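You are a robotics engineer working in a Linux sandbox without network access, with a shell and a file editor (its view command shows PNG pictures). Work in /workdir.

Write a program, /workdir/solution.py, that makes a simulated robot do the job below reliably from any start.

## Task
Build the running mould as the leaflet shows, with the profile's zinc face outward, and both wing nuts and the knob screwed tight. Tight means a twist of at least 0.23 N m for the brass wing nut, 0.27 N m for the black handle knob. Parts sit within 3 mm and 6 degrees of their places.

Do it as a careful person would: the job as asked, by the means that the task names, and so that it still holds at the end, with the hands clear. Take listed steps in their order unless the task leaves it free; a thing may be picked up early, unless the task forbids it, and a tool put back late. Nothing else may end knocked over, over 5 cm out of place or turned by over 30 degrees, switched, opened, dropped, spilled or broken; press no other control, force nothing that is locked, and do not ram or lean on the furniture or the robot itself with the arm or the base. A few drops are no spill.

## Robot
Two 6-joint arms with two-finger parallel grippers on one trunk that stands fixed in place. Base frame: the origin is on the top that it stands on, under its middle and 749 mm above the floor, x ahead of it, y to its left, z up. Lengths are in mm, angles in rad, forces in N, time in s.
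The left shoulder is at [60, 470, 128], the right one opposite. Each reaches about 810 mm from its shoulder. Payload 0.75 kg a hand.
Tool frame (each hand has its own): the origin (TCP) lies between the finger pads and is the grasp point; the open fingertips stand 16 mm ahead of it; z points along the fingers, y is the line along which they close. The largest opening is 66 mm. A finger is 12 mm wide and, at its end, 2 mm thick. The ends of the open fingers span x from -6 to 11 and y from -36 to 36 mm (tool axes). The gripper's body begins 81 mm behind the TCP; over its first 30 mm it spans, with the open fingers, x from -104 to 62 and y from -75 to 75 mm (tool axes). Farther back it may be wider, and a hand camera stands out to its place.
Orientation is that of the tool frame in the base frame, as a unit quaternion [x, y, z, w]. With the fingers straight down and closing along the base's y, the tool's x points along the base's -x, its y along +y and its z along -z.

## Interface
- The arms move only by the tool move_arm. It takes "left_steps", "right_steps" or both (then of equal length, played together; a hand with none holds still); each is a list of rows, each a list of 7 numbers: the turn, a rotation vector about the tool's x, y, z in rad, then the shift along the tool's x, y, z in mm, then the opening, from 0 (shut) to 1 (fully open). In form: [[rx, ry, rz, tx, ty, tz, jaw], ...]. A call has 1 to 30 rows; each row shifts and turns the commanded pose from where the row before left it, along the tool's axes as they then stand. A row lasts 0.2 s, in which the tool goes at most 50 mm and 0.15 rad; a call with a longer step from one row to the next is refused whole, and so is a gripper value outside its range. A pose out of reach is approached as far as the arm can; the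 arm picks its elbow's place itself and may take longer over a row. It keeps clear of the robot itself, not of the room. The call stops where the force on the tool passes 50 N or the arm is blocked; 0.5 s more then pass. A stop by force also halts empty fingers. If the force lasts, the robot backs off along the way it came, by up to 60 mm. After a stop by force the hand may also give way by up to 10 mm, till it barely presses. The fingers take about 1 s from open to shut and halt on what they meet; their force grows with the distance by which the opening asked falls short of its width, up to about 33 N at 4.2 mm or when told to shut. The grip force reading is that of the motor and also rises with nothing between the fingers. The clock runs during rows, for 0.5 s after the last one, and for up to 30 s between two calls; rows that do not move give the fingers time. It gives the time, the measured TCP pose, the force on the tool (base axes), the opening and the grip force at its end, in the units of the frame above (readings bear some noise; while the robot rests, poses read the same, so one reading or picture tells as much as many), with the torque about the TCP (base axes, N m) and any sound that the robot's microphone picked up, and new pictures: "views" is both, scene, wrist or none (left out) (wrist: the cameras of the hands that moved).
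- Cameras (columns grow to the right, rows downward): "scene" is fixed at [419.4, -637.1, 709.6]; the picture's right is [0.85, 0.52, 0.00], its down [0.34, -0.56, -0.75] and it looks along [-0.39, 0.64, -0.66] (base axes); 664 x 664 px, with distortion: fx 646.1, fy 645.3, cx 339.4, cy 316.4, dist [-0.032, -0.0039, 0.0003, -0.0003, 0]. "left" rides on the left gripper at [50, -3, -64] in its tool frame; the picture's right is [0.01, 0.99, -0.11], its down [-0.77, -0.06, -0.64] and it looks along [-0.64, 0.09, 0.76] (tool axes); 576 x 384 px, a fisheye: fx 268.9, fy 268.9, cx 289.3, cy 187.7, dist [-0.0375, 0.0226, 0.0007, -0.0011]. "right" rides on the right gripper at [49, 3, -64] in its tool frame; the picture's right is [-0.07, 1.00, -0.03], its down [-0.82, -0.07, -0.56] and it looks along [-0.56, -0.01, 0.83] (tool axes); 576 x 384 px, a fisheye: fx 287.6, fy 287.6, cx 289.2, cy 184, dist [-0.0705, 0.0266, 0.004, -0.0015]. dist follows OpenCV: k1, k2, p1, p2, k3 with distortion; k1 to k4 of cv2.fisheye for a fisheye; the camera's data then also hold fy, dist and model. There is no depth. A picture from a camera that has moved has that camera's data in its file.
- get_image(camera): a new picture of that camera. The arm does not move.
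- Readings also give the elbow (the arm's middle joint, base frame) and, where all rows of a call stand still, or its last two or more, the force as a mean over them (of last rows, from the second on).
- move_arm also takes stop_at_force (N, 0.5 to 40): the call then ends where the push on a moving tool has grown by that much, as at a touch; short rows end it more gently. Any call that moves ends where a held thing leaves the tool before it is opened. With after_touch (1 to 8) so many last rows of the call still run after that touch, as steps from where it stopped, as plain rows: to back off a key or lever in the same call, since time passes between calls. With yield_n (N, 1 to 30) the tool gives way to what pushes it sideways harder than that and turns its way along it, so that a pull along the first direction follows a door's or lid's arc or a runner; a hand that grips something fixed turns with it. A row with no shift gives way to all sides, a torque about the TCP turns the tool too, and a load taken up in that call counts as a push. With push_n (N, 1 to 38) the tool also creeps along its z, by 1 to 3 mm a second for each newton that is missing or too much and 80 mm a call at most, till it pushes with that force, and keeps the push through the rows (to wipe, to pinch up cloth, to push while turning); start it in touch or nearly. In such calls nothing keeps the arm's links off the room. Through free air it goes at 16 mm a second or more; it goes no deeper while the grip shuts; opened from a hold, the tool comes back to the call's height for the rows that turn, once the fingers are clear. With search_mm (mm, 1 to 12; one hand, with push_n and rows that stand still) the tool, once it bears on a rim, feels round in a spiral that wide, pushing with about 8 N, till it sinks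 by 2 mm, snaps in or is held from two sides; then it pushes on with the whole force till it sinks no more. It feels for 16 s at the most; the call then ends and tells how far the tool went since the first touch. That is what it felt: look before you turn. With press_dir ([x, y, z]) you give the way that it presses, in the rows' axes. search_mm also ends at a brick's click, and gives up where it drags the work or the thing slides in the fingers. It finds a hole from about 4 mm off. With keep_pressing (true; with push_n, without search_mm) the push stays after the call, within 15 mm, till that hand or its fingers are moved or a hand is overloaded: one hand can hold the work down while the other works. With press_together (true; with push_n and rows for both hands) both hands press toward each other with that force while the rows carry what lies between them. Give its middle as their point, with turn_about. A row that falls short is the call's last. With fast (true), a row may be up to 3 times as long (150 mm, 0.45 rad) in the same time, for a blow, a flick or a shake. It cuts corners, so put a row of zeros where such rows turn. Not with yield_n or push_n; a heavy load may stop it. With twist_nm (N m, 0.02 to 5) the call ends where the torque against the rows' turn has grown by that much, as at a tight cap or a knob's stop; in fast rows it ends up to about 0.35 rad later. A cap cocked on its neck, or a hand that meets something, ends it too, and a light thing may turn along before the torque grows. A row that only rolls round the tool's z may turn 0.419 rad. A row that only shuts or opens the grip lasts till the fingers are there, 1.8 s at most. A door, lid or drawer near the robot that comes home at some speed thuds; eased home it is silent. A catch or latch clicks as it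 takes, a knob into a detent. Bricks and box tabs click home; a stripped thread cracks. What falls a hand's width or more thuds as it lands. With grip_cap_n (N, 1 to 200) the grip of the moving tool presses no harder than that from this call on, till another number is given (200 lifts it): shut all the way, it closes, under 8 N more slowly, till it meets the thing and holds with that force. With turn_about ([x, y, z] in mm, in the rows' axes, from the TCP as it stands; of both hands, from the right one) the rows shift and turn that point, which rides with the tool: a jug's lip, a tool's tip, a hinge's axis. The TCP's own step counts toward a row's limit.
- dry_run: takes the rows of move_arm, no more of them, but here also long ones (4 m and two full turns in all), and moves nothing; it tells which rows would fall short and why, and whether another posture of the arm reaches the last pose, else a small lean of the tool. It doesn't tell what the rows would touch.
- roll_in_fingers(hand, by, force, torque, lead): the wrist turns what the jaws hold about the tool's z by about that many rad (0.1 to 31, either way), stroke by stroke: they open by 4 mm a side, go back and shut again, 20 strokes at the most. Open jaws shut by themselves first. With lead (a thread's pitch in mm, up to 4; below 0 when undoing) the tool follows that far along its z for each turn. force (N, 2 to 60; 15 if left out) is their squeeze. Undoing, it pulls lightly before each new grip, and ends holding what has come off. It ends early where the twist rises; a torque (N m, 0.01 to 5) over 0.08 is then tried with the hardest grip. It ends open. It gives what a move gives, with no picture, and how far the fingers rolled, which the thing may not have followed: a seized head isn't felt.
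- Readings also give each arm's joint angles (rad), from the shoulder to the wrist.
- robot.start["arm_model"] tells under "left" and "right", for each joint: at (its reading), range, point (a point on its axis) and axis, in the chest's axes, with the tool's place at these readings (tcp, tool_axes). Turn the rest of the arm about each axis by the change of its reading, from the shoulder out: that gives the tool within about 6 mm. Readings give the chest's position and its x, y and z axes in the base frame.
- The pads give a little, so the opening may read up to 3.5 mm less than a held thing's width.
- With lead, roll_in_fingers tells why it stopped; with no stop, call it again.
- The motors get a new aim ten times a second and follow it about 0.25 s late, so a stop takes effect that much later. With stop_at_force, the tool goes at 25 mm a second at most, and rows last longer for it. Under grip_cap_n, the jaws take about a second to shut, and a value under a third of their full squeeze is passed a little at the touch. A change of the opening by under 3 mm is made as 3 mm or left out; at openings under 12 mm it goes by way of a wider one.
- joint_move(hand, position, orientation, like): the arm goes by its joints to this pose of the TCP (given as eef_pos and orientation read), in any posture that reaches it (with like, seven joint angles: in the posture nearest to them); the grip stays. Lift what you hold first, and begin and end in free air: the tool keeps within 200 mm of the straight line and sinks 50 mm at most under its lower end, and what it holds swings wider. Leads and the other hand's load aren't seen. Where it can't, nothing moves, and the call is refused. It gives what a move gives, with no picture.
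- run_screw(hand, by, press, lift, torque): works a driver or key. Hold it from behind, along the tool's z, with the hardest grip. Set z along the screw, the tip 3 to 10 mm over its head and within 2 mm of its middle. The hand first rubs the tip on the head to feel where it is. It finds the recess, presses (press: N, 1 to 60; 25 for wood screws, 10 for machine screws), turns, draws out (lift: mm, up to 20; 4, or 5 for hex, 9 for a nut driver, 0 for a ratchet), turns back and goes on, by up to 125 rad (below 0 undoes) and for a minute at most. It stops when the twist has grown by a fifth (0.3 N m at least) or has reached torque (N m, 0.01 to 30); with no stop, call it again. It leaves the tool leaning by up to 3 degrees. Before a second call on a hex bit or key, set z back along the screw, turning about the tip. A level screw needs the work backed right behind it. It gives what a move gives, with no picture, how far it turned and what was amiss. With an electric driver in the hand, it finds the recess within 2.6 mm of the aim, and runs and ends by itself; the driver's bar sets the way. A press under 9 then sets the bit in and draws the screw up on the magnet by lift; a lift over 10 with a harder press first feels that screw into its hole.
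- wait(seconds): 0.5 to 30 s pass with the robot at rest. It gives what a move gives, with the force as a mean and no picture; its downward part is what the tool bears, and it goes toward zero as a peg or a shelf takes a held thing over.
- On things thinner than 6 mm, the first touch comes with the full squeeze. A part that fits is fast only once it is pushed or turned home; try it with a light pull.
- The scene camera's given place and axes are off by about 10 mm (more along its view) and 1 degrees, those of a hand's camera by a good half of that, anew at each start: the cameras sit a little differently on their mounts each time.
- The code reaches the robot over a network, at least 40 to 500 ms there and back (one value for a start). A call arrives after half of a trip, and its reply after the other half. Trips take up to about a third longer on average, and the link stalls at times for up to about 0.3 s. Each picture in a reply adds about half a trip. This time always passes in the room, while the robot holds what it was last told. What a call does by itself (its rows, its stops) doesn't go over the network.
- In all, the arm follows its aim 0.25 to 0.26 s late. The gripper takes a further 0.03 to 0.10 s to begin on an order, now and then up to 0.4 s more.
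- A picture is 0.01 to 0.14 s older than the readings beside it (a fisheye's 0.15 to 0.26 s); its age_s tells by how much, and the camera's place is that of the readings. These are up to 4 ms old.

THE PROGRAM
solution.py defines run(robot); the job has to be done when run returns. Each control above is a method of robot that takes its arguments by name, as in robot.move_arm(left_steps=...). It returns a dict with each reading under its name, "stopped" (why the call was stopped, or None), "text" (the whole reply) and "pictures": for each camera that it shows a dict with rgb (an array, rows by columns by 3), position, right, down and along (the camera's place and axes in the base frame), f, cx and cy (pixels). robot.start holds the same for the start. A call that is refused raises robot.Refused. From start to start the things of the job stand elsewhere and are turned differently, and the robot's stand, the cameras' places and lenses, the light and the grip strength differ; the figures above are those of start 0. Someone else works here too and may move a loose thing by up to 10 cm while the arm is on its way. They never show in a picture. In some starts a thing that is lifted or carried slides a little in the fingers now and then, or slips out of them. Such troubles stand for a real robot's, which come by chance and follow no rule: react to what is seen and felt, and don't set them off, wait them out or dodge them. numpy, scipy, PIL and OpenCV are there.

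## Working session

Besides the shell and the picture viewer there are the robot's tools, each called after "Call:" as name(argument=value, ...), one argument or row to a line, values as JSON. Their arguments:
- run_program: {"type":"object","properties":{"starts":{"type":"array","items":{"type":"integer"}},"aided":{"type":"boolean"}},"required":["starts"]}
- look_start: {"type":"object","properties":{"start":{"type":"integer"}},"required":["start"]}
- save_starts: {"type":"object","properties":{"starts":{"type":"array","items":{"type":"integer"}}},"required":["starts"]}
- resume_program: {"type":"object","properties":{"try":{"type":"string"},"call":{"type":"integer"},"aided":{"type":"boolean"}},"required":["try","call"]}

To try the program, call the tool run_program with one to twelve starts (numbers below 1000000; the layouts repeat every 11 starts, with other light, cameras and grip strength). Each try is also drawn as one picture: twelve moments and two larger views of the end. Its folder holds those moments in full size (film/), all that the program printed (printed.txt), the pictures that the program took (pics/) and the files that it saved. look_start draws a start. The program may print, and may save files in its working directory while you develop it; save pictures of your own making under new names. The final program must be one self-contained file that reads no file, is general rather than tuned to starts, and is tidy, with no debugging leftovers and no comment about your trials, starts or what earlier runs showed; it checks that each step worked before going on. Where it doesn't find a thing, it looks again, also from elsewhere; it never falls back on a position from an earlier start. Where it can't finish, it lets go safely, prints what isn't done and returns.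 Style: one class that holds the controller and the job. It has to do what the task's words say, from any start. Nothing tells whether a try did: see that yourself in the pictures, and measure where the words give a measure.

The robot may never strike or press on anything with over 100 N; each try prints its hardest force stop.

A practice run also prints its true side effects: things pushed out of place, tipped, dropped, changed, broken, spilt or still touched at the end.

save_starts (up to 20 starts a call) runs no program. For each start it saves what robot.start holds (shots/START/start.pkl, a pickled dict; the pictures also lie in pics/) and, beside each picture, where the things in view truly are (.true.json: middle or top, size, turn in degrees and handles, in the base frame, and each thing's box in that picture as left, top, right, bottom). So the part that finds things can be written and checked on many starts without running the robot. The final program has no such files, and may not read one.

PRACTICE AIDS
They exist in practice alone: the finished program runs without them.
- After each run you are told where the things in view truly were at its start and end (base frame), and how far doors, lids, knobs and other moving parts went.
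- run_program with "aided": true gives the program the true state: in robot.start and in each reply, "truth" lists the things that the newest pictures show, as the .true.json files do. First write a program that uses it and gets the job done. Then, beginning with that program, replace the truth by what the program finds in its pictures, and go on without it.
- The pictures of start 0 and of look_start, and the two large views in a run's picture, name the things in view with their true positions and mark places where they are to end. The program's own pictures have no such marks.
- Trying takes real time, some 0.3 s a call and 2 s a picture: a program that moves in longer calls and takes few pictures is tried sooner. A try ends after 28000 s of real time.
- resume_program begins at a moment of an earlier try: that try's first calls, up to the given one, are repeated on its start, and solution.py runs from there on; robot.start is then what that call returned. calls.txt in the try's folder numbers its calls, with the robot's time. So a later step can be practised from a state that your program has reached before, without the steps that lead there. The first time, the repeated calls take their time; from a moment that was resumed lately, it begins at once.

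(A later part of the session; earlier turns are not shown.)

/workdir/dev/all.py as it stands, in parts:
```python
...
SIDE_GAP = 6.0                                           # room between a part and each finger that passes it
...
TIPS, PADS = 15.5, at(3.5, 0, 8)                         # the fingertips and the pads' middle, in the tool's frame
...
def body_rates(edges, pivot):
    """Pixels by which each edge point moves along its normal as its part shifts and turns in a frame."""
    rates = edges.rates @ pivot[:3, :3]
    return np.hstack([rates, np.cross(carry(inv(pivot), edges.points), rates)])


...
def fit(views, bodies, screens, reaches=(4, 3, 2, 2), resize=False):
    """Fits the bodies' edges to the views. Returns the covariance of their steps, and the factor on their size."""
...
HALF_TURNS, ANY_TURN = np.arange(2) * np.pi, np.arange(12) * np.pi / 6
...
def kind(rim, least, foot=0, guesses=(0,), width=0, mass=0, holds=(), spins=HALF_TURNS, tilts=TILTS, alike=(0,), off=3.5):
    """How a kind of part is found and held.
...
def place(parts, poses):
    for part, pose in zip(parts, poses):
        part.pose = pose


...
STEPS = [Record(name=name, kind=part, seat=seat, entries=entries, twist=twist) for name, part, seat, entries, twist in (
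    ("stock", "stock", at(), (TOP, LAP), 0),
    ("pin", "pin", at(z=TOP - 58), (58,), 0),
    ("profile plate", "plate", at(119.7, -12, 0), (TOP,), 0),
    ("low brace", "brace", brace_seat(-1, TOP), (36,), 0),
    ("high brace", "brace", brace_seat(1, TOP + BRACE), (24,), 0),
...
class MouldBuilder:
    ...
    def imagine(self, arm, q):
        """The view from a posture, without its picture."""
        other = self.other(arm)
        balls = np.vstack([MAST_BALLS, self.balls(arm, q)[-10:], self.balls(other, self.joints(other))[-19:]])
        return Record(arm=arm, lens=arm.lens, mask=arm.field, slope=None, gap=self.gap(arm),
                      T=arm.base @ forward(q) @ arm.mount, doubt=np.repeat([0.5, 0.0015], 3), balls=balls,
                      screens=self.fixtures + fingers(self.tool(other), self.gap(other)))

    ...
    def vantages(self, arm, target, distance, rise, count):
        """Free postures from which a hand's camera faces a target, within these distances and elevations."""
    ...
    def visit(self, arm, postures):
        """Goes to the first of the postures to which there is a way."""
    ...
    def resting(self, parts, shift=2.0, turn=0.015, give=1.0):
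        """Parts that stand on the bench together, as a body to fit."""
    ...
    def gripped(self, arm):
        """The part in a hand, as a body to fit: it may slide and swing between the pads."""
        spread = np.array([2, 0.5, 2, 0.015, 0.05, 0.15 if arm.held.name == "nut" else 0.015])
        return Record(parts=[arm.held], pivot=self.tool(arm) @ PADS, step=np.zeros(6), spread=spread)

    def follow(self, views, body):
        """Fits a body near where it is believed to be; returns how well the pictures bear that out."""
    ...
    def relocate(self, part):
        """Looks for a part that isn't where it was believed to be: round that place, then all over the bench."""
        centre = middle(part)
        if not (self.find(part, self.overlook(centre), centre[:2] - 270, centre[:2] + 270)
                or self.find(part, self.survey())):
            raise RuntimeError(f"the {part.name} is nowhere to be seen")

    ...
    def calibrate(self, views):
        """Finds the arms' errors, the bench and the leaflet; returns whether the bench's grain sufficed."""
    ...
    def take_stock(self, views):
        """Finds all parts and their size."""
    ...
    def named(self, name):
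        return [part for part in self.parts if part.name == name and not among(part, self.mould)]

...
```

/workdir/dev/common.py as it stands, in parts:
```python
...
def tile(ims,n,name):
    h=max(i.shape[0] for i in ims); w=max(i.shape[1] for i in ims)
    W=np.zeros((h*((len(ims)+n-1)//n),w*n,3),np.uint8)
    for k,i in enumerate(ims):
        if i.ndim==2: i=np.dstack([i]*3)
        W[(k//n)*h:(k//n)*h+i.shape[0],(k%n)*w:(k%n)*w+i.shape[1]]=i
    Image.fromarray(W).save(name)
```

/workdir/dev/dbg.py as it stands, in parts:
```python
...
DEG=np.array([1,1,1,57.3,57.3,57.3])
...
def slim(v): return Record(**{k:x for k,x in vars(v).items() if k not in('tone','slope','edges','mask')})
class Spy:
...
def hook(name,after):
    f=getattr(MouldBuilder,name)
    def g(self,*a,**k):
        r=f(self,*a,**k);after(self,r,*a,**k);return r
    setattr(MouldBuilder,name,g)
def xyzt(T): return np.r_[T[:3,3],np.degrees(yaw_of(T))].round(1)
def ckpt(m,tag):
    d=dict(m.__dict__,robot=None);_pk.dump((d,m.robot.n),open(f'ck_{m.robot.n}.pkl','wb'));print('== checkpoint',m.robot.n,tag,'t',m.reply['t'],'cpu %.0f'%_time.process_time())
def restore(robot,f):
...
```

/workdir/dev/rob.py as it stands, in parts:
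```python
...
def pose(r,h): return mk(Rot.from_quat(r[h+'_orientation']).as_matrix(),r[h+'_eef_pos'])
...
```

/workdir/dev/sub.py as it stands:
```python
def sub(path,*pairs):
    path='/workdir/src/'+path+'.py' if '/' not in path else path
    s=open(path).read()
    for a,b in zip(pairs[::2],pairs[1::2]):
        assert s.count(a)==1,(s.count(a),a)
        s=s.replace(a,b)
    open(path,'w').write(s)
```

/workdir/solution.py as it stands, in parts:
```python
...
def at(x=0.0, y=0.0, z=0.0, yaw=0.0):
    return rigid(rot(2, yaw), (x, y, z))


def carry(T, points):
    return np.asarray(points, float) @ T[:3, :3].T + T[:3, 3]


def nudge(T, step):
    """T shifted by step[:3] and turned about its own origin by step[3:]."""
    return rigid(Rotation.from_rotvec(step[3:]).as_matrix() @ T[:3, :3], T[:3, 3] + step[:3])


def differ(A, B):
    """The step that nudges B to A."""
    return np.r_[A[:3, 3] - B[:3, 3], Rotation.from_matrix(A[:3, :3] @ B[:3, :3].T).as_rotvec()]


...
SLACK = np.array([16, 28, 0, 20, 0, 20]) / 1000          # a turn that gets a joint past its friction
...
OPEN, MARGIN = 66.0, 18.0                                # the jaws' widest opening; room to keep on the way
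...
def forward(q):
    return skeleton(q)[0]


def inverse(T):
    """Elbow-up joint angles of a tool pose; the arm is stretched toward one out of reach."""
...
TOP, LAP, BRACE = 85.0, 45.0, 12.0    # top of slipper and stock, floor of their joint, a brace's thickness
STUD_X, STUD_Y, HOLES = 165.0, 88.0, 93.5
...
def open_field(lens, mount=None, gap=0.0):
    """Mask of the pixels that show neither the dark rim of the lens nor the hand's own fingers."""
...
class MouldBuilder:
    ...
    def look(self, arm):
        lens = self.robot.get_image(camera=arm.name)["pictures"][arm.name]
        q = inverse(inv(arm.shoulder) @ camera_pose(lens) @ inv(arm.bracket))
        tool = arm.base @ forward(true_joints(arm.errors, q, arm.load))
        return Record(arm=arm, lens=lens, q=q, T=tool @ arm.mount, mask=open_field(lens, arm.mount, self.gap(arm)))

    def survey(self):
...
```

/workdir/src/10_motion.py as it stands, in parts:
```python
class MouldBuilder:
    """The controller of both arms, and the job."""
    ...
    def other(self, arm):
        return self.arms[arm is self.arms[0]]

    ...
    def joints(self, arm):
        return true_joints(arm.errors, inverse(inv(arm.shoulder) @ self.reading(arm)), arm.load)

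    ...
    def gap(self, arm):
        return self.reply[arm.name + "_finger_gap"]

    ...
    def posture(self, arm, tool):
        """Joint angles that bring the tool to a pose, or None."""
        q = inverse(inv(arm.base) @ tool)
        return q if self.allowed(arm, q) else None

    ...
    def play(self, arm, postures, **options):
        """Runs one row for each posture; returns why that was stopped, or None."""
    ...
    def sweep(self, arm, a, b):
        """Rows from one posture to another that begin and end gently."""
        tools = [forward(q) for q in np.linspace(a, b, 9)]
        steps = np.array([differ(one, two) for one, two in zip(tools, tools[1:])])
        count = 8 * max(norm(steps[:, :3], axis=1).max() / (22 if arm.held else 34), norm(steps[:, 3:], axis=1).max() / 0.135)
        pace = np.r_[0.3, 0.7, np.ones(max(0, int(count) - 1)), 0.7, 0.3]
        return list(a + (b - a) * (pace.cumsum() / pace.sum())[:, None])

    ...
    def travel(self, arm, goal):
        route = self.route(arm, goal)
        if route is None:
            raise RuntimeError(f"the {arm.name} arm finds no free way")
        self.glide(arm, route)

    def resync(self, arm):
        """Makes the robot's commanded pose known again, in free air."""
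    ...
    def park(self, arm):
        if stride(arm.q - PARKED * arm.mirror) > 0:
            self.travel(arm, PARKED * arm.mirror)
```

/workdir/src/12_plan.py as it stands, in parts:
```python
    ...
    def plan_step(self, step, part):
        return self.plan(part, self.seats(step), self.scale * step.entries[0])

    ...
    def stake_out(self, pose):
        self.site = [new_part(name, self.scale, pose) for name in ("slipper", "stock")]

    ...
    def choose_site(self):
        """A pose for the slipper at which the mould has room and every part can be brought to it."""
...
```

View /workdir/start0/pics/000_scene.png

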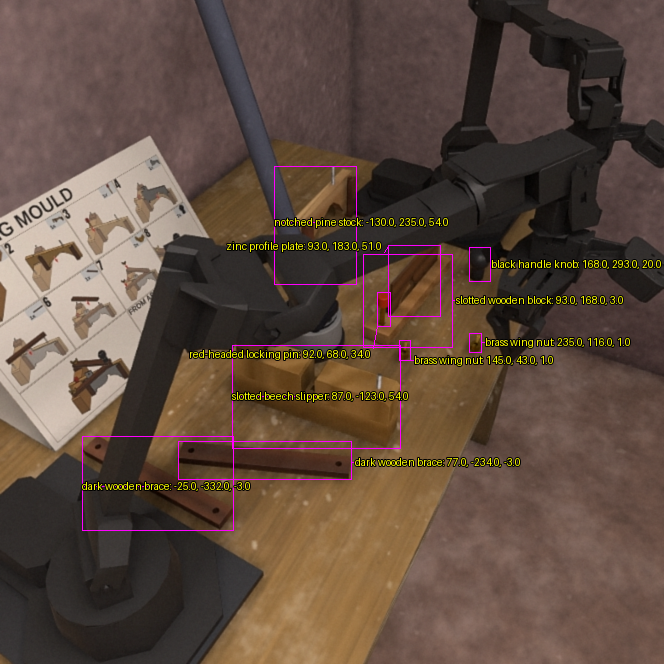

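View /workdir/dev/a.png

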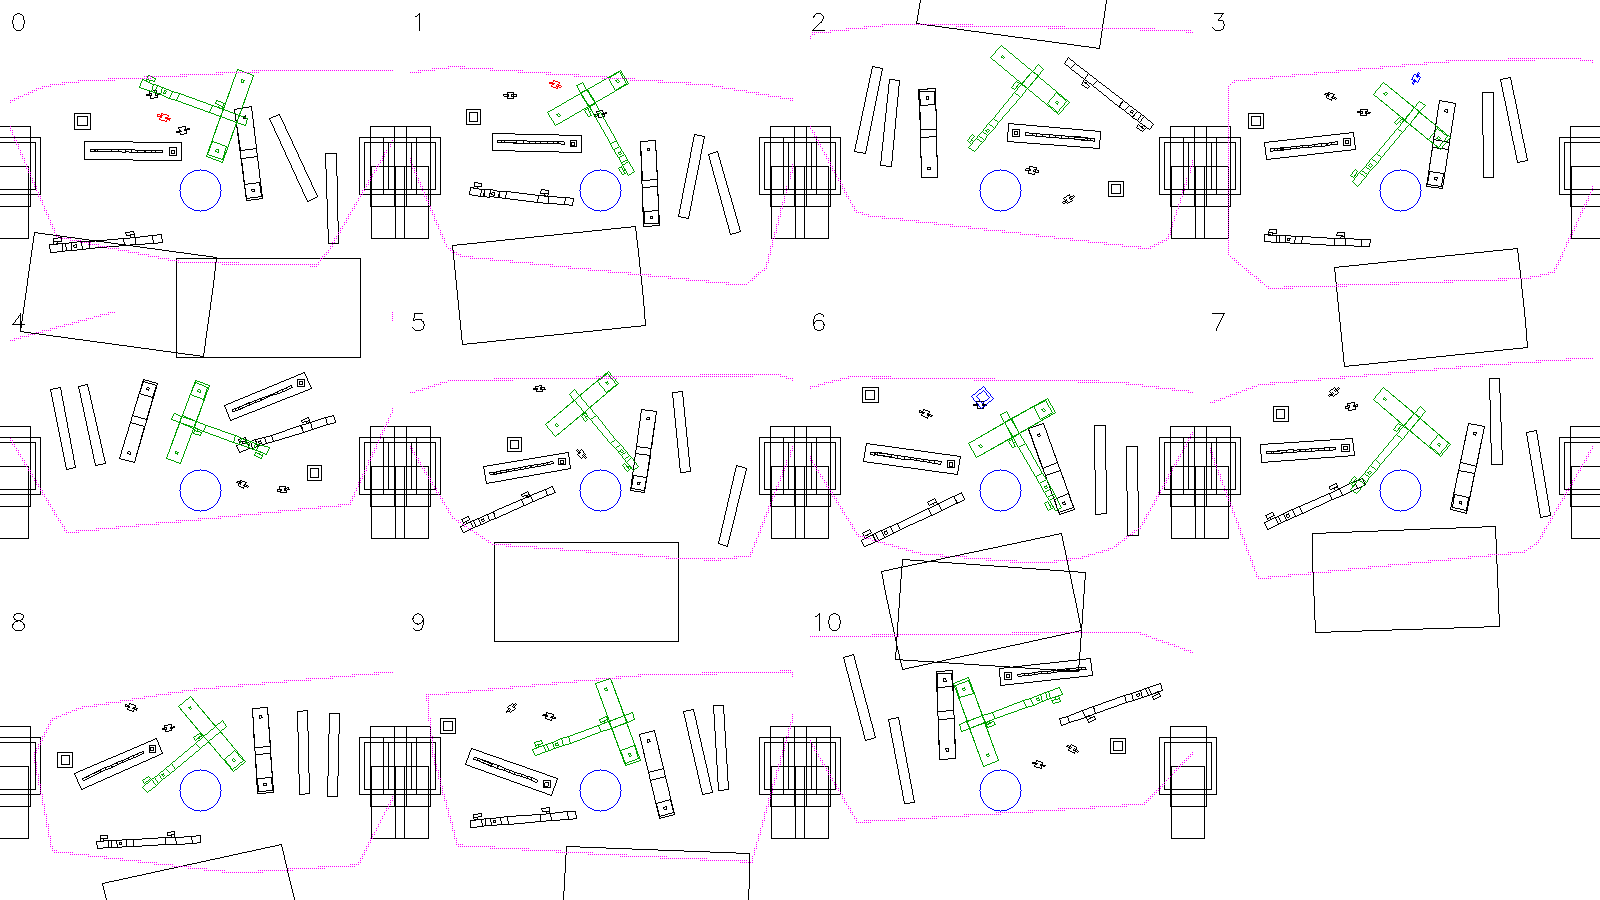

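```bash
cd /workdir && cat dev/lay.py dev/common.py; ls shots/0 shots/0/pics; cat shots/0/pics/*scene.true.json | head -c 3500; ls runs
```

```text
import json,glob,numpy as np,cv2
from PIL import Image
def things(s):
    T={}
    for f in glob.glob(f'/workdir/shots/{s}/pics/*.true.json'):
        for t in json.load(open(f))['things']: T[(t['name'],tuple(t['centre']))]=t
    return list(T.values())
if __name__=='__main__':
    W=np.full((3*400,4*440,3),255,np.uint8)
    for s in range(11):
        o=np.array([220+440*(s%4),250+400*(s//4)]);px=lambda p:(o+.4*np.array(p)[...,::-1]*-1).astype(np.int32)
        for k,col in((s,(0,0,0)),(s+11,(255,0,0))):
            for t in things(k):
                a=np.radians(t['yaw']);R=np.array([[np.cos(a),-np.sin(a)],[np.sin(a),np.cos(a)]]);c=np.array([[1,1],[1,-1],[-1,-1],[-1,1]])*t['size'][:2]/2@R.T+t['centre'][:2]
                cv2.polylines(W,[px(c)],True,col)
                if 'slipper' in t['name']: cv2.line(W,px(t['centre'][:2]),px(t['centre'][:2]+R@[226,0]),(0,160,0))
                if 'stock' in t['name']: cv2.circle(W,px(t['centre'][:2]+R@[-92,7]),3,(0,160,0))
                if 'leaf' in t['name']: print(k,t['centre'],t['size'],t['yaw'])
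        cv2.circle(W,px([0,0]),20,(0,0,255))
        for y in(470,-470): cv2.circle(W,px([60,y]),5,(0,0,255));cv2.ellipse(W,px([60,y]),(218,218),0,-40+180*(y<0),40+180*(y<0),(180,180,255))
        cv2.putText(W,str(s),o+[-200,-220],0,.8,(0,0,0))
    Image.fromarray(W).save('/workdir/dev/a.png')
import pickle, json, numpy as np, cv2
from PIL import Image
from scipy.spatial.transform import Rotation as Rot
np.set_printoptions(precision=2, suppress=True, linewidth=180)
def start(s): return pickle.load(open(f'/workdir/shots/{s}/start.pkl','rb'))
def camT(p):
    T=np.eye(4); R=np.array([p['right'],p['down'],p['along']]).T
    u,_,v=np.linalg.svd(R); T[:3,:3]=u@v; T[:3,3]=p['position']; return T
def proj_cam(p,X):
    X=np.asarray(X,float); d=p['dist']
    if p['model']=='fisheye':
        r=np.hypot(X[...,0],X[...,1])+1e-9; th=np.arctan2(r,X[...,2]); t2=th*th
        k=th*(1+t2*(d[0]+t2*(d[1]+t2*(d[2]+t2*d[3]))))/r
        return np.stack([p['cx']+p['f']*k*X[...,0],p['cy']+p['fy']*k*X[...,1]],-1)
    x=X[...,0]/X[...,2]; y=X[...,1]/X[...,2]; r2=x*x+y*y
    k=1+r2*(d[0]+r2*(d[1]+r2*d[4]))
    return np.stack([p['cx']+p['f']*(x*k+2*d[2]*x*y+d[3]*(r2+2*x*x)),p['cy']+p['fy']*(y*k+d[2]*(r2+2*y*y)+2*d[3]*x*y)],-1)
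def proj(p,X,T=None):
    T=camT(p) if T is None else T
    return proj_cam(p,(np.asarray(X,float)-T[:3,3])@T[:3,:3])
def tile(ims,n,name):
    h=max(i.shape[0] for i in ims); w=max(i.shape[1] for i in ims)
    W=np.zeros((h*((len(ims)+n-1)//n),w*n,3),np.uint8)
    for k,i in enumerate(ims):
        if i.ndim==2: i=np.dstack([i]*3)
        W[(k//n)*h:(k//n)*h+i.shape[0],(k%n)*w:(k%n)*w+i.shape[1]]=i
    Image.fromarray(W).save(name)
shots/0:
pics
start.pkl

shots/0/pics:
000_left.json
000_left.png
000_left.true.json
000_right.json
000_right.png
000_right.true.json
000_scene.json
000_scene.png
000_scene.true.json
{"time_s": 0.0, "things": [{"name": "slotted beech slipper", "centre": [87.0, -123.0, 54.0], "size": [42.0, 232.0, 126.0], "yaw": 97.0, "tilt": 0, "foot_top_z": [-9.0, 117.0], "box": [232, 345, 400, 448]}, {"name": "notched pine stock", "centre": [-130.0, 235.0, 54.0], "size": [282.0, 34.0, 127.0], "yaw": 95.0, "tilt": 0, "foot_top_z": [-9.0, 118.0], "box": [274, 166, 356, 284]}, {"name": "zinc profile plate", "centre": [93.0, 183.0, 51.0], "size": [180.0, 5.0, 112.0], "yaw": -91.0, "tilt": 0, "foot_top_z": [-5.0, 106.0], "box": [388, 245, 440, 316]}, {"name": "red-headed locking pin", "centre": [92.0, 68.0, 34.0], "size": [19.0, 19.0, 78.0], "yaw": 139.0, "tilt": 0, "foot_top_z": [-5.0, 73.0], "box": [377, 292, 390, 326]}, {"name": "dark wooden brace", "centre": [77.0, -234.0, -3.0], "size": [226.0, 27.0, 13.0], "yaw": -155.0, "tilt": 0, "foot_top_z": [-9.0, 3.0], "box": [178, 441, 351, 479]}, {"name": "dark wooden brace", "centre": [-25.0, -332.0, -3.0], "size": [226.0, 27.0, 13.0], "yaw": -178.0, "tilt": 0, "foot_top_z": [-9.0, 3.0], "box": [82, 436, 233, 530]}, {"name": "brass wing nut", "centre": [145.0, 43.0, 1.0], "size": [34.0, 17.0, 20.0], "yaw": 103.0,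 "tilt": 0, "foot_top_z": [-9.0, 11.0], "box": [399, 340, 410, 360]}, {"name": "brass wing nut", "centre": [235.0, 116.0, 1.0], "size": [34.0, 17.0, 20.0], "yaw": 95.0, "tilt": 0, "foot_top_z": [-9.0, 11.0], "box": [469, 333, 481, 352]}, {"name": "black handle knob", "centre": [168.0, 293.0, 20.0], "size": [40.0, 40.0, 58.0], "yaw": 81.0, "tilt": 0, "foot_top_z": [-9.0, 49.0], "box": [469, 247, 490, 281]}, {"name": "slotted wooden block", "centre": [93.0, 168.0, 3.0], "size": [242.0, 46.0, 25.0], "yaw": 89.0, "tilt": 0, "foot_top_z": [-9.0, 16.0], "box": [363, 254, 452, 347]}]}002_start1
003_start10
004_start10
004_start2
005_start2
006_start7
007_start0
007_start1
007_start10
007_start2
007_start3
007_start4
007_start5
007_start6
007_start7
007_start8
007_start9
```

```bash
cd /workdir && cat dev/ctl3.py; head -c 5000 runs/006_start7/printed.txt; tail -5 runs/006_start7/calls.txt | cut -c1-300
```

```text
from pba import *
import glob
L=pickle.load(open(sorted(glob.glob('../runs/*/data.pkl'))[-1],'rb'))['log'];h='left'
def fine(r,h):
    q=rob.joints(r,h);T=rob.pose(r,h);F,P,A=skeleton(SH[h],q);J=jacobian(SH[h],q,F[:3,3]);Je=jacobian(SH[h],q,P[2])[:3]*[1,1,0,0,0,0]
    w=1/np.r_[[.1]*3,[.001]*3,[.1]*3,[.0008]*6];M=np.vstack([J,Je,np.eye(6)]);e=np.r_[differ(T,F),r[h+'_elbow']-P[2],np.zeros(6)]
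    x=np.linalg.lstsq(M*w[:,None],e*w,rcond=None)[0];return q+x,e-M@x
Q=np.array([fine(x[2],h)[0] for x in L]);C=np.array([x[1] for x in L]);R=np.array([fine(x[2],h)[1] for x in L]);print(R.std(0)*np.r_[1,1,1,1e3,1e3,1e3,1,1,1,[1e3]*6])
for j in range(6): print(j,' '.join('%.1f'%v+(' |' if i%28==0 else '') for i,v in enumerate((Q[:85,j]-C[0,j])*1e3)))
print(((Q-C)[85:]*1e3).T.round(1))
print(np.array([rob.pose(x[2],h)[:3,3]-forward(SH[h],x[1])[:3,3] for x in L[85:]]).T.round(1))
right (200, -30, 150) 3 dq [  0.     6.61  56.73  -0.   -63.34   0.  ]
   0 [-0.89 -2.8  -4.1  -2.63  9.86 -6.87]  q [-4.94  5.77  4.85 -2.66 -0.77  2.27]
   1 [ 0.35  0.22 -0.7  -2.65  5.38  3.32]  q [ 1.62  5.44 -6.09 -2.67  6.03 -1.39]
   2 [ 0.28 -0.54 -3.1   2.7   3.56 -0.93]  q [-2.34  4.96  2.72  2.72 -4.11 -1.75]
   3 [-0.02  0.73 -1.5  -1.74  8.06  1.04]  q [ 2.32  6.38 -4.86 -1.74  6.53  1.49]
   4 [-0.06  0.19 -3.7   0.91  2.68  1.04]  q [ 0.02  3.4   7.17  0.92 -7.88 -1.14]
   lead [  3.33 -22.56   3.38   4.36  -7.69  -0.62]
   down 4 [-0.22  0.03 -2.7   1.79  0.88  1.04] [3.92, 10.55, 1.73]
   down 8 [-0.16 -0.16 -2.2   0.88 -1.79  1.04] [3.29, 8.25, 1.5]
   down 16 [-0.03  0.1   0.1   0.86 -6.26 -0.93] [2.74, 6.5, 2.25]
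   down 40 [ -0.06   0.51   5.7    3.49 -16.11   1.04] [0.7, 0.79, 3.32]
right (120, 40, 150) 3 dq [  0.    -4.22  73.98  -0.   -69.76  -0.  ]
   0 [ -0.08  -3.63 -10.5   -3.37  23.85  -1.36]  q [-5.72 21.69 -2.11 -3.49  4.25 -4.36]
   1 [-0.46  0.45 -7.3  -1.15 14.1  -1.36]  q [ 1.32 10.82  5.84 -1.13 -2.56  2.67]
   2 [ 0.7   0.08  2.2   4.58 -3.88 -1.36]  q [-1.62 -0.24 -6.91  4.58  3.27 -0.19]
   3 [-0.93 -0.61 -1.6  -0.23  2.82 -2.72]  q [-1.11 -1.75  8.33 -0.23 -3.76  1.61]
   4 [ 0.78  0.19  0.9  -5.41 -3.28  7.12]  q [ 2.47  0.62 -4.05 -5.41  0.14 -4.71]
   lead [  7.13 -30.52  -5.15   0.27  -1.2    0.27]
   down 4 [ 0.3   0.84  1.4  -4.11 -1.76  7.12] [2.2, 12.47, 1.78]
   down 8 [ 0.01  0.81 -0.1  -4.11 -1.76  7.12] [2.29, 13.89, 1.69]
   down 16 [ 0.82  0.7   2.6  -2.36 -5.87  7.12] [2.5, 13.01, 2.03]
   down 40 [  0.93   0.61   5.9   -3.19 -13.03   5.76] [1.78, 7.74, 2.54]
right (250, -150, 170) 3 dq [  0.     9.78  55.16   0.   -64.94   0.  ]
   0 [-0.6  -2.91 -5.1  -3.16 17.82 -2.69]  q [-6.09 12.72  1.28 -3.3   3.8  -2.79]
   1 [ 0.51 -0.28  0.7   0.13 -2.    3.56]  q [-0.82 -0.04 -2.32  0.14  0.36 -4.4 ]
   2 [-0.1   0.76  0.4   2.    0.13 -5.38]  q [ 0.96 -0.48 -0.75  2.03  1.35  5.97]
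   3 [-0.26 -0.15  0.   -0.    0.    0.87]  q [-0.41 -0.83  1.05 -0.   -0.22 -1.29]
   4 [ 0.19 -0.12  0.3   0.13 -2.    3.56]  q [-0.4  -0.86  0.06  0.14 -1.2  -3.99]
   lead [  6.36 -11.38   0.74   1.13  -5.3    2.51]
   down 4 [ 0.56 -0.36  1.6   0.39 -5.99  3.56] [1.72, 1.57, 3.2]
   down 8 [-0.43 -0.26  1.    0.39 -5.99  3.56] [1.61, 1.83, 3.06]
   down 16 [-0.09 -0.05  2.4   0.65 -9.97  1.78] [1.02, 0.4, 3.27]
   down 40 [ 0.15 -0.26  3.   -1.48 -8.11  1.78] [1.17, 0.64, 3.35]
right (200, -30, 150) 6 dq [  0.     6.61  56.73  -0.   -63.34   0.  ]
   0 [-0.18 -3.73 -4.3  -3.51 11.65 -2.91]  q [-6.53  9.73 -0.63 -3.6   2.53 -3.17]
   1 [ 0.23  0.6  -3.7   0.05  8.94 -0.93]  q [ 1.27  8.93 -1.42  0.07  1.44  2.19]
   2 [ 0.28 -0.23 -2.2   4.52  8.92 -0.93]  q [-2.43  8.41 -5.65  4.53  6.17 -2.04]
   3 [-0.39  1.24  0.3   2.68 -0.91  1.04]  q [ 1.53 -2.2   2.4   2.7  -1.11  0.15]
   4 [ 0.79 -0.17  2.5  -2.7  -3.56  1.04]  q [ 0.8  -0.79 -7.16 -2.72  4.39  0.07]
   lead [  6.18 -24.87   5.3   -3.7   -9.02   2.87]
   down 4 [ 0.66 -0.1   2.9  -2.7  -3.56  1.04] [2.51, 5.69, 2.85]
   down 8 [ 1.33 -0.21  4.4  -4.52 -8.92  1.04] [1.91, 3.79, 2.82]
   down 16 [  0.35  -0.1    5.4   -5.43 -11.59   1.04] [1.67, 3.18, 3.15]
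   down 40 [  0.66  -0.1    7.8   -3.66 -15.18   1.04] [0.83, 0.8, 3.12]
right (120, 40, 150) 6 dq [  0.    -4.22  73.98  -0.   -69.76  -0.  ]
   0 [ 0.02 -3.62 -6.9  -7.25 19.26 -2.72]  q [-4.21 17.8  -7.45 -7.31  8.88 -1.55]
   1 [ 1.18  0.24 -5.8   8.83 13.5   1.47]  q [ -2.94  17.82 -11.2    8.78   6.91  -4.33]
   2 [-2.   -0.13 -4.   -1.99  6.93  1.47]  q [ 0.51 -2.83 18.19 -1.99 -8.43 -0.95]
   3 [ 1.41 -0.84  3.2  -2.13 -8.68 -2.72]  q [-0.81 -1.3  -8.42 -2.13  1.03  1.88]
   4 [-0.33  1.07 -0.5  -0.    0.    1.47]  q [ 2.08 -1.52  4.26 -0.   -2.75  0.62]
   lead [  7.45 -31.49   8.87   2.64  -8.4    4.95]
   down 4 [-0.25  1.28  1.4   0.23 -2.82  1.47] [1.83, 10.23, 1.97]
   down 8 [-0.24  1.18  0.7   0.23 -2.82  1.47] [2.17, 12.35, 2.41]
   down 16 [ 0.06  1.22  1.7   0.23 -2.82  1.47] [1.81, 10.94, 2.52]
   down 40 [ 0.11  1.62  6.7   2.22 -9.75  1.47] [1.17, 5.24, 2.62]
right (250, -150, 170) 6 dq [  0.     9.78  55.16   0.   -64.94   0.  ]
   0 [ 0.33 -2.71 -1.1  -0.78 11.97 -2.69]  q [-6.83  9.47 -8.21 -0.86 10.71 -3.99]
   1 [ 0.6   0.36 -2.5  -2.39  5.86  0.87]  q [ 2.23  7.22 -0.65 -2.42 -0.71  1.8 ]
   2 [-0.39 -0.12  0.1   1.99  0.13 -2.69]  q [-1.39 -1.25  1.24  2.03  0.14  0.93]
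   3 [-0.21 -0.24  0.3  -5.86 -2.39  0.87]  q [ 2.51 -2.38  1.99 -5.97 -1.99  2.71]
   4 [ 0.34  0.2   0.8   2.26 -3.86 -0.91]  q [-0.66 -1.85 -0.37  2.29 -1.64 -0.17]
   lead [  3.48 -13.07   5.63   7.21  -8.15  -1.46]
   down 4 [-0.   -0.    2.    2.26 -3.86 -0.91] [1.87, 1.64, 3.47]
   down 8 [ 0.24  0.38  2.6   2.52 -7.85 -0.91] [1.71, 0.4, 3.33]
   down 16 [ 0.23  0.6   3.6   2.52 -7.85 -0.91] [1.76, 0.09, 3.59]
   down 40 [ 0.1   0.41  2.9   2.52 -7.85 -0.91] [1.19, 0.82, 2.72]
t: 133.9
left_eef_pos: [326.7, 468.8, 278.8]
left_orientation: [-0.001, 1.0, 0.002, -0.077 178.5 s move_arm
78 180.7 s move_arm
79 181.5 s joint_move
80 183.3 s move_arm
81 185.4 s roll_in_fingers
```

```bash
cd /workdir
cat > src/13_hand.py <<'EOF'
    # ------------------------------------------------------------ fine motion

    def line(self, arm, lift, pace):
        """Rows that go straight up or down from the pose last asked for."""
        start = arm.base @ forward(arm.q - arm.lead)
        return [inverse(inv(arm.base) @ at(z=z) @ start) + arm.lead
                for z in np.linspace(0, lift, 2 + int(abs(lift) / pace))[1:]]

    def rise(self, arm, lift):
        self.play(arm, self.line(arm, lift, 6))

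    def jaws(self, arm, opening):
        arm.opening = min(opening, OPEN)
        self.play(arm, [arm.q] * 4)

    def settle(self, arm, tool, keys, tolerance):
        """Comes down to a pose afresh until, for all the joints' friction, key points of the tool are over their places."""
        goal = inverse(inv(arm.base) @ tool)
        back = inverse(inv(arm.base) @ at(z=12) @ tool) - SLACK
        for attempt in range(10):
            rows = self.sweep(arm, arm.q, back + arm.lead)
            if self.play(arm, rows + [back + share * (goal - back) + arm.lead for share in (0, 0.25, 0.5, 0.75, 0.9, 1, 1)]):
                return False
            miss = goal - self.joints(arm)
            off = carry(self.tool(arm), keys) - carry(tool, keys)
            self.note("settle", off[:, :2].ravel(), differ(self.tool(arm), tool)[2:] * (1, 1e3, 1e3, 1e3), miss * 1e3, arm.lead * 1e3)
            if norm(off[:, :2], axis=1).max() < tolerance * (1 + attempt / 8) and norm(miss) < 0.03 * tolerance * (1 + attempt / 8):
                break
            arm.lead = (arm.lead + LEARNING * miss).clip(-0.04, 0.04)
        arm.lead = arm.q - goal
        return True

    def lower(self, arm, height, force):
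        """Lowers the tool to a height, or till it meets something; returns how far short of it the tool is."""
        for spare in (5, 0, 0):
            short = self.tool(arm)[2, 3] - height
            if short > spare + 0.7:
                rows = self.line(arm, spare - short, 2)
                stopped = self.play(arm, rows + rows[-1:], stop_at_force=force)
                self.note("lower", self.tool(arm)[:3, 3] - (0, 0, height), np.array(self.reply[arm.name + "_ft_force"]), bool(stopped))
                if stopped:
                    break
        return self.tool(arm)[2, 3] - height

    def approach(self, arm, tool):
        """Travels to a little way over a pose."""
        for lift in (25, 15, 5):
            q = self.posture(arm, at(z=lift) @ tool)
            if q is not None and q[2] > 0.55:
                return self.travel(arm, q)
        raise RuntimeError(f"the {arm.name} arm can't reach its work")

    # ------------------------------------------------------------ handling

    def own_view(self, arm):
        """A view whose camera is taken as exact, so that things are placed as this hand will meet them."""
        view = self.look(arm)
        view.doubt = view.doubt / 100
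        return view

    def take(self, part, plan):
        """Picks a part up; returns whether it is in the hand."""
        arm, width = plan.arm, self.scale * part.kind.width
        clear = at(z=part.solid.boxes[:, 1, 2].max() - carry(plan.grasp, (0, 0, TIPS))[2] + 8)
        clear[2, 3] = min(clear[2, 3], 38)
        self.park(self.other(arm))
        arm.opening = OPEN
        self.approach(arm, clear @ part.pose @ plan.grasp)
        for tolerance in (1.5, 0.6):
            if self.follow([self.own_view(arm)], self.resting([part], give=2)) < part.kind.least:
                return False
            if not self.settle(arm, clear @ part.pose @ plan.grasp, [(0, 0, TIPS)], tolerance):
                return False
        self.jaws(arm, width + 2 * SIDE_GAP)
        if self.lower(arm, (part.pose @ plan.grasp)[2, 3], 6) < 4:
            self.jaws(arm, 0)
            self.note("grip", self.gap(arm), width, self.reply[arm.name + "_grip_force"])
            if -4.5 < self.gap(arm) - width < 2:
                slid = differ(inv(self.tool(arm)) @ part.pose @ plan.grasp, np.eye(4)) * (1, 0, 1, 0, 1, 0)
                arm.held, arm.grip = part, nudge(np.eye(4), slid) @ inv(plan.grasp)
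                arm.load = part.kind.mass * self.scale**3
        if not arm.held:
            self.jaws(arm, width + 2 * SIDE_GAP)
        self.rise(arm, 45)
        return self.holding(arm)

    def holding(self, arm):
        if arm.held and self.gap(arm) < max(0.8, self.scale * arm.held.kind.width - 5):
            arm.held, arm.load = None, 0.0
        return arm.held is not None

    def let_go(self, arm):
        self.jaws(arm, self.gap(arm) + 2 * SIDE_GAP + 3)
        arm.held, arm.load = None, 0.0
        self.rise(arm, 45)
        self.resync(arm)

    def check_grip(self, arm):
        merit = self.follow([self.own_view(arm)], self.gripped(arm))
        arm.grip = inv(self.tool(arm)) @ arm.held.pose
        return merit

    def put_down(self, arm, spot):
        part = arm.held
        self.check_grip(arm)
        self.approach(arm, at(z=12) @ spot @ inv(arm.grip))
        self.check_grip(arm)
        tool = spot @ inv(arm.grip)
        self.settle(arm, at(z=12) @ tool, [(0, 0, TIPS)], 1.5)
        self.lower(arm, tool[2, 3] - 4, 6)
        self.let_go(arm)
        return self.follow([self.look(arm)], self.resting([part])) > part.kind.least

    def post_watcher(self, arm, keys):
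        """Brings the other hand to where its camera best shows how the held part stands to the mould."""
        watcher, poses = self.other(arm), [part.pose for part in self.parts]
        points = carry(arm.held.pose, keys)
        arm.field = open_field(arm.lens, arm.mount, self.gap(arm))

        def uncertainty(q):
            bodies = [self.gripped(arm), self.resting(self.mould, give=2)]
            covariance = fit([self.imagine(arm, self.joints(arm)), self.imagine(watcher, q)], bodies, self.parts, (2,))[0]
            place(self.parts, poses)
            rates = np.hstack([sign * body_rates(Record(points=points.repeat(3, 0), rates=np.tile(np.diag([1, 1, 0.5]), (len(points), 1))),
                                                 body.pivot) for sign, body in zip((1, -1), bodies)])
            return np.trace(rates @ covariance @ rates.T)

        postures = self.vantages(watcher, points.mean(0), (110, 200), (0.2, 0.9), 24)
        return self.visit(watcher, sorted(postures, key=uncertainty))

    def measure(self, arm, watched):
        """Finds the held part and the mould in new pictures; returns whether both show."""
        views = [self.own_view(arm)] + ([self.look(self.other(arm))] if watched else [])
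        bodies = [self.gripped(arm), self.resting(self.mould, give=2)]
        shown = [self.follow(views, body) > body.parts[0].kind.least for body in bodies]
        fit(views, bodies, self.parts, (3, 2, 2))
        arm.grip = inv(self.tool(arm)) @ arm.held.pose
        self.views = views
        return all(shown)

    def insert(self, arm, step, seat):
        """Lowers the held part onto its seat, given on the slipper; returns whether it got there."""
        part, entry = arm.held, self.scale * step.entries[0]
        keys = self.scale * np.array(part.kind.keys)

        def tool(lift):
            return self.mould[0].pose @ at(z=lift) @ seat @ inv(arm.grip)

        self.check_grip(arm)
        self.approach(arm, tool(entry + 8))
        self.settle(arm, tool(entry + 12), carry(arm.grip, keys), 1.5)
        watched = self.post_watcher(arm, keys)
        for attempt in range(4):
            for _ in range(5):
                self.measure(arm, watched)
                off = carry(inv(self.mould[0].pose @ seat) @ part.pose, keys) - keys
                self.note("off", off.ravel(), differ(part.pose, self.mould[0].pose @ seat)[3:] * 1e3)
                if norm(off[:, :2], axis=1).max() < 0.6:
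                    break
                self.settle(arm, tool(entry + 8), carry(arm.grip, keys), 0.45)
            end = entry - 3 if step.twist else 0
            short = self.lower(arm, tool(end - 4)[2, 3], 8) - 4
            self.measure(arm, watched)
            off = carry(inv(self.mould[0].pose @ seat) @ part.pose, keys) - keys
            self.note("down", short, off.ravel(), differ(part.pose, self.mould[0].pose @ seat)[3:] * 1e3)
            if off[:, 2].max() < end + 5:
                return True
            self.rise(arm, entry + 10 - off[:, 2].min())
            self.resync(arm)
        return False

EOF
cat > src/14_build.py <<'EOF'
    # ------------------------------------------------------------ the build

    def set_up(self):
        for arm in self.arms:
            self.resync(arm)
        views = self.survey()
        if not self.calibrate(views):
            raise RuntimeError("the bench's grain doesn't show")
        self.take_stock(views)

    def shift(self, part, planner):
        """Moves a part to another place on the bench."""
        for attempt in range(4):
            plan = planner(part)
            if self.take(part, plan) and self.put_down(plan.arm, plan.seat):
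                return
            self.relocate(part)
        raise RuntimeError(f"the {part.name} can't be moved")

    def lay_slipper(self):
        site, slipper = self.choose_site(), self.named("slipper")[0]
        for part in filter(self.in_the_way, self.parts):
            self.shift(part, self.choose_spot)
        if site is not slipper.pose:
            self.shift(slipper, lambda part: self.plan(part, [site], 10))
        self.mould = [slipper]
        self.stake_out(slipper.pose)

    def fetch(self, step):
        for attempt in range(5):
            plans = [(self.plan_step(step, part), part) for part in self.named(step.kind)]
            plan, part = min(plans, key=lambda pair: pair[0].cost if pair[0] else np.inf)
            if plan is None:
                self.shift(part, self.choose_spot)
            elif self.take(part, plan):
                return plan
            else:
                self.relocate(part)
        raise RuntimeError(f"the {step.name} can't be picked up")

    def mount(self, step):
        plan = self.fetch(step)
        arm, part = plan.arm, plan.arm.held
        if not self.insert(arm, step, inv(self.mould[0].pose) @ plan.seat):
            raise RuntimeError(f"the {step.name} doesn't go in")
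        if step.twist:
            self.screw(arm, step)
        self.let_go(arm)
        self.mould.append(part)
EOF
python3 - <<'EOF'
import sys; sys.path.insert(0,'/workdir/dev')
from sub import sub
sub('01_geom','SLACK = np.array([16, 28, 0, 20, 0, 20]) / 1000          # a turn that gets a joint past its friction\n',
 'SLACK = np.array([16, 45, 0, 20, 0, 20]) / 1000          # a turn that gets a joint past its friction\nLEARNING = np.array([0.8, 0.8, 0.5, 0.5, 0.5, 0.5])      # share of a joint\'s miss that its next aim makes up for\n')
sub('05_job','alike=(0,), off=3.5):','alike=(0,), off=3.5,\n         keys=((0, 0, 0),)):',
 'alike=HALF_TURNS),','alike=HALF_TURNS,\n                  keys=[(-HOLES, 0, 0), (HOLES, 0, 0)]),',
 'for x in (90, 72, 108)]),','for x in (90, 72, 108)],\n                  keys=[(0, 0, 0), (0, 0, LAP)]),',
 'holds=[(-48, 0, 89)]),','holds=[(-48, 0, 89)], keys=[(-82, 0, 0), (82, 0, 0)]),')
EOF
cat > dev/log.py <<'EOF'
"""logging hooks for dev runs"""
def _fmt(x):
    if isinstance(x,np.ndarray): return '['+' '.join('%.1f'%v for v in x.ravel())+']'
    return '%.2f'%x if isinstance(x,float) else str(x)
def _note(m,*a): print(' ',getattr(m.robot,'n',0),*map(_fmt,a))
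MouldBuilder.note=_note
def _snap(m,views,tag,show=None):
    n=getattr(m.robot,'n',0)
    _pk.dump((dict(m.__dict__,robot=None,views=None,reply={k:x for k,x in m.reply.items() if k!='pictures'}),[slim(v) for v in views]),open(f'v_{n}_{tag}.pkl','wb'))
_follow=MouldBuilder.follow
def _f(m,views,body,*a,**k):
    p=body.parts[0].pose
    if len(views)<3: _snap(m,views,body.parts[0].name)
    r=_follow(m,views,body,*a,**k)
    if len(views)<3: m.note('follow',body.parts[0].name,len(views),float(r),body.step*DEG)
    return r
MouldBuilder.follow=_f
hook('find',lambda m,r,p,*a:m.note('find',p.name,r,xyzt(p.pose)))
hook('calibrate',lambda m,r,V:m.note('bench',m.bench))
hook('take_stock',lambda m,r,V:m.note('scale',float(m.scale)))
hook('choose_site',lambda m,r:m.note('site',xyzt(r)))
hook('take',lambda m,r,p,pl:m.note('take',p.name,r,pl.arm.name,'tilt',np.degrees(np.arccos(-pl.grasp[2,2])),pl.cost))
hook('post_watcher',lambda m,r,arm,k:m.note('watcher',r,(m.tool(m.other(arm))@m.other(arm).mount)[:3,3]-carry(arm.held.pose,k).mean(0)))
hook('set_up',lambda m,r:ckpt(m,'set_up'))
hook('lay_slipper',lambda m,r:ckpt(m,'slipper'))
hook('insert',lambda m,r,arm,st,seat:ckpt(m,'inserted '+st.name))
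hook('mount',lambda m,r,st:ckpt(m,st.name))
EOF
sed -i 's/d=dict(m.__dict__,robot=None);/d=dict(m.__dict__,robot=None,views=None);/' dev/dbg.py
cat > dev.sh <<'EOF'
#!/bin/sh
# dev.sh body.py : sources + hooks + a dev run()
cd /workdir && cat src/*.py dev/dbg.py dev/log.py "$1" > solution.py && python3 -c "import ast;ast.parse(open('solution.py').read())"
EOF
chmod +x dev.sh
cat > dev/r1.py <<'EOF'
def run(robot):
    m=MouldBuilder(Spy(robot))
    try:
        m.set_up();m.lay_slipper()
        for st in STEPS[:5]: m.mount(st)
    except Exception:
        import traceback;print(traceback.format_exc())
EOF
echo >> src/10_motion.py; echo >> src/12_plan.py; ./dev.sh dev/r1.py; which pyflakes; tail -3 src/12_plan.py | cat -A | cut -c1-80
```

```text
        return min(found, key=lambda pair: pair[0])[1]$
$
$which: no pyflakes in (/usr/local/sbin:/usr/local/bin:/usr/sbin:/usr/bin:/sbin:/bin)
```

Call:
run_program(
  starts=[4],
  aided=true,
)

```text
start 4: the program ran to its end; ended at 581 s after 224 calls; force stops 0; side effects: horse profile is still touched; picture: runs/008_start4/film.png
truly, at the start (base frame, mm): slotted beech slipper middle [168.0, 153.0, 54.0], turned -107.0 degrees; notched pine stock middle [142.0, -213.0, 54.0], turned 107.0 degrees; zinc profile plate middle [224.0, -156.0, 51.0], turned -68.0 degrees; red-headed locking pin middle [263.0, -252.0, 36.0], turned 147.0 degrees; dark wooden brace middle [158.0, 271.0, 3.0], turned 12.0 degrees; dark wooden brace middle [149.0, 342.0, 3.0], turned 11.0 degrees; brass wing nut middle [10.0, -106.0, 6.0], turned -115.0 degrees; brass wing nut middle [-3.0, -208.0, 6.0], turned -81.0 degrees; black handle knob middle [38.0, -285.0, 23.0], turned -61.0 degrees; leaflet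 middle [453.0, 197.0, 128.0], turned -98.0 degrees; slotted wooden block middle [229.0, -169.0, 9.0], turned 112.0 degrees
truly, at the end (base frame, mm): slotted beech slipper middle [179.0, 17.0, 54.0], turned -120.0 degrees; notched pine stock middle [131.0, -56.0, 54.0], turned -120.0 degrees; zinc profile plate middle [112.0, -77.0, 131.0], turned -120.0 degrees; red-headed locking pin middle [179.0, 16.0, 58.0], turned 28.0 degrees; dark wooden brace middle [158.0, 271.0, 3.0], turned 12.0 degrees; dark wooden brace middle [149.0, 342.0, 3.0], turned 11.0 degrees; brass wing nut middle [10.0, -106.0, 6.0], turned -115.0 degrees; brass wing nut middle [-3.0, -208.0, 6.0], turned -81.0 degrees; black handle knob middle [38.0, -285.0, 23.0], turned -61.0 degrees; slotted wooden block middle [223.0, -175.0, 9.0], turned 111.0 degrees; leaflet middle [453.0, 197.0, 128.0], turned -98.0 degrees
]
  197 follow plate 2 1.03 [-1.1 0.1 0.3 -0.4 -0.4 0.1]
  197 follow slipper 2 1.00 [0.2 0.3 -0.0 0.1 -0.2 -0.0]
  197 off [5.2 0.0 86.9 5.2 -0.3 91.0] [-29.8 0.7 -1.6]
  198 settle [-1.6 -0.0 -1.8 0.1] [-0.5 -3.3 2.9 -1.0] [-2.2 -3.0 2.8 -2.2 -3.5 -3.1] [6.7 9.7 6.0 -0.3 5.5 10.0]
  199 settle [0.1 -0.1 -0.0 -0.0] [1.5 3.6 -4.6 -0.9] [-2.4 5.3 -2.9 3.9 2.0 -3.5] [5.0 7.3 7.4 -1.4 3.7 8.4]
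  201 follow plate 2 1.07 [-0.0 0.3 0.5 -0.1 0.0 0.1]
  201 follow slipper 2 0.84 [-0.5 -0.4 0.1 0.0 -0.1 -0.0]
  201 off [0.2 -0.2 89.7 0.2 -0.4 88.9] [4.0 -3.5 -1.2]
  203 lower [141.4 -32.2 7.1] [1.1 1.5 2.4] True
  205 follow plate 2 0.90 [0.3 -0.9 -0.6 -0.4 0.4 -0.3]
  205 follow slipper 2 1.04 [-0.1 -0.7 -0.4 -0.1 -0.1 -0.3]
  205 down 3.08 [-0.3 -1.2 3.7 -0.3 0.3 5.2] [-5.4 9.4 10.2]
  209 follow plate 2 0.95 [1.3 -0.1 -0.1 0.4 -0.3 0.5]
  209 follow slipper 2 0.94 [0.5 0.9 -0.3 0.1 -0.2 0.3]
  209 off [4.1 0.6 79.2 4.1 0.1 83.5] [-29.8 3.6 -2.8]
  210 settle [0.7 -0.5 0.7 -0.5] [1.0 -1.4 -4.8 -0.2] [-1.6 1.0 1.8 5.0 -3.2 -2.0] [5.0 7.3 7.4 -1.4 3.7 8.4]
  211 settle [1.1 -0.3 1.0 -0.3] [0.7 0.9 -1.1 -0.1] [1.9 1.6 -0.2 0.9 -0.4 1.7] [3.7 8.1 8.3 1.1 2.1 7.4]
  212 settle [0.4 0.2 1.0 -0.1] [-0.1 0.3 -3.8 4.4] [-1.4 0.1 -0.6 3.7 1.5 2.8] [5.2 9.3 8.2 1.6 1.9 8.3]
  213 settle [0.4 -0.4 -0.4 0.1] [-1.2 -3.8 3.0 -5.6] [2.2 -4.1 2.1 -2.2 -2.3 -3.4] [4.0 9.4 7.9 3.4 2.6 9.7]
  215 follow plate 2 1.07 [-0.7 0.3 0.4 -0.2 -0.3 -0.0]
  215 follow slipper 2 0.87 [-0.4 -0.1 -0.1 0.1 -0.1 -0.0]
  215 off [-1.1 -0.1 87.0 -1.1 -0.6 86.9] [1.8 1.6 -3.3]
  216 settle [0.0 0.1 -0.1 0.1] [-0.8 -2.6 1.3 -0.7] [0.5 -3.4 2.4 -0.8 -1.8 -0.2] [4.0 9.4 7.9 3.4 2.6 9.7]
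  218 follow plate 2 1.08 [0.2 -0.0 0.3 0.0 0.1 0.1]
  218 follow slipper 2 0.86 [-0.1 -0.0 -0.1 0.1 -0.2 0.0]
  218 off [0.1 -0.0 87.3 0.1 -0.4 87.8] [-3.1 1.1 -2.5]
  220 lower [142.8 -32.4 7.2] [0.8 3.1 2.1] True
  222 follow plate 2 0.88 [0.2 -0.9 -0.6 -0.5 0.3 -0.3]
  222 follow slipper 2 0.97 [-0.5 0.1 -0.0 0.1 -0.1 -0.2]
  222 down 3.17 [-0.2 -0.9 3.9 -0.2 -0.1 5.4] [-4.0 12.7 5.2]
== checkpoint 224 inserted profile plate t 580.4 cpu 55
Traceback (most recent call last):
  File "solution.py", line 1511, in run
    for st in STEPS[:5]: m.mount(st)
                         ~~~~~~~^^^^
  File "solution.py", line 1471, in g
    r=f(self,*a,**k);after(self,r,*a,**k);return r
  File "solution.py", line 1435, in mount
    raise RuntimeError(f"the {step.name} doesn't go in")
RuntimeError: the profile plate doesn't go in
```

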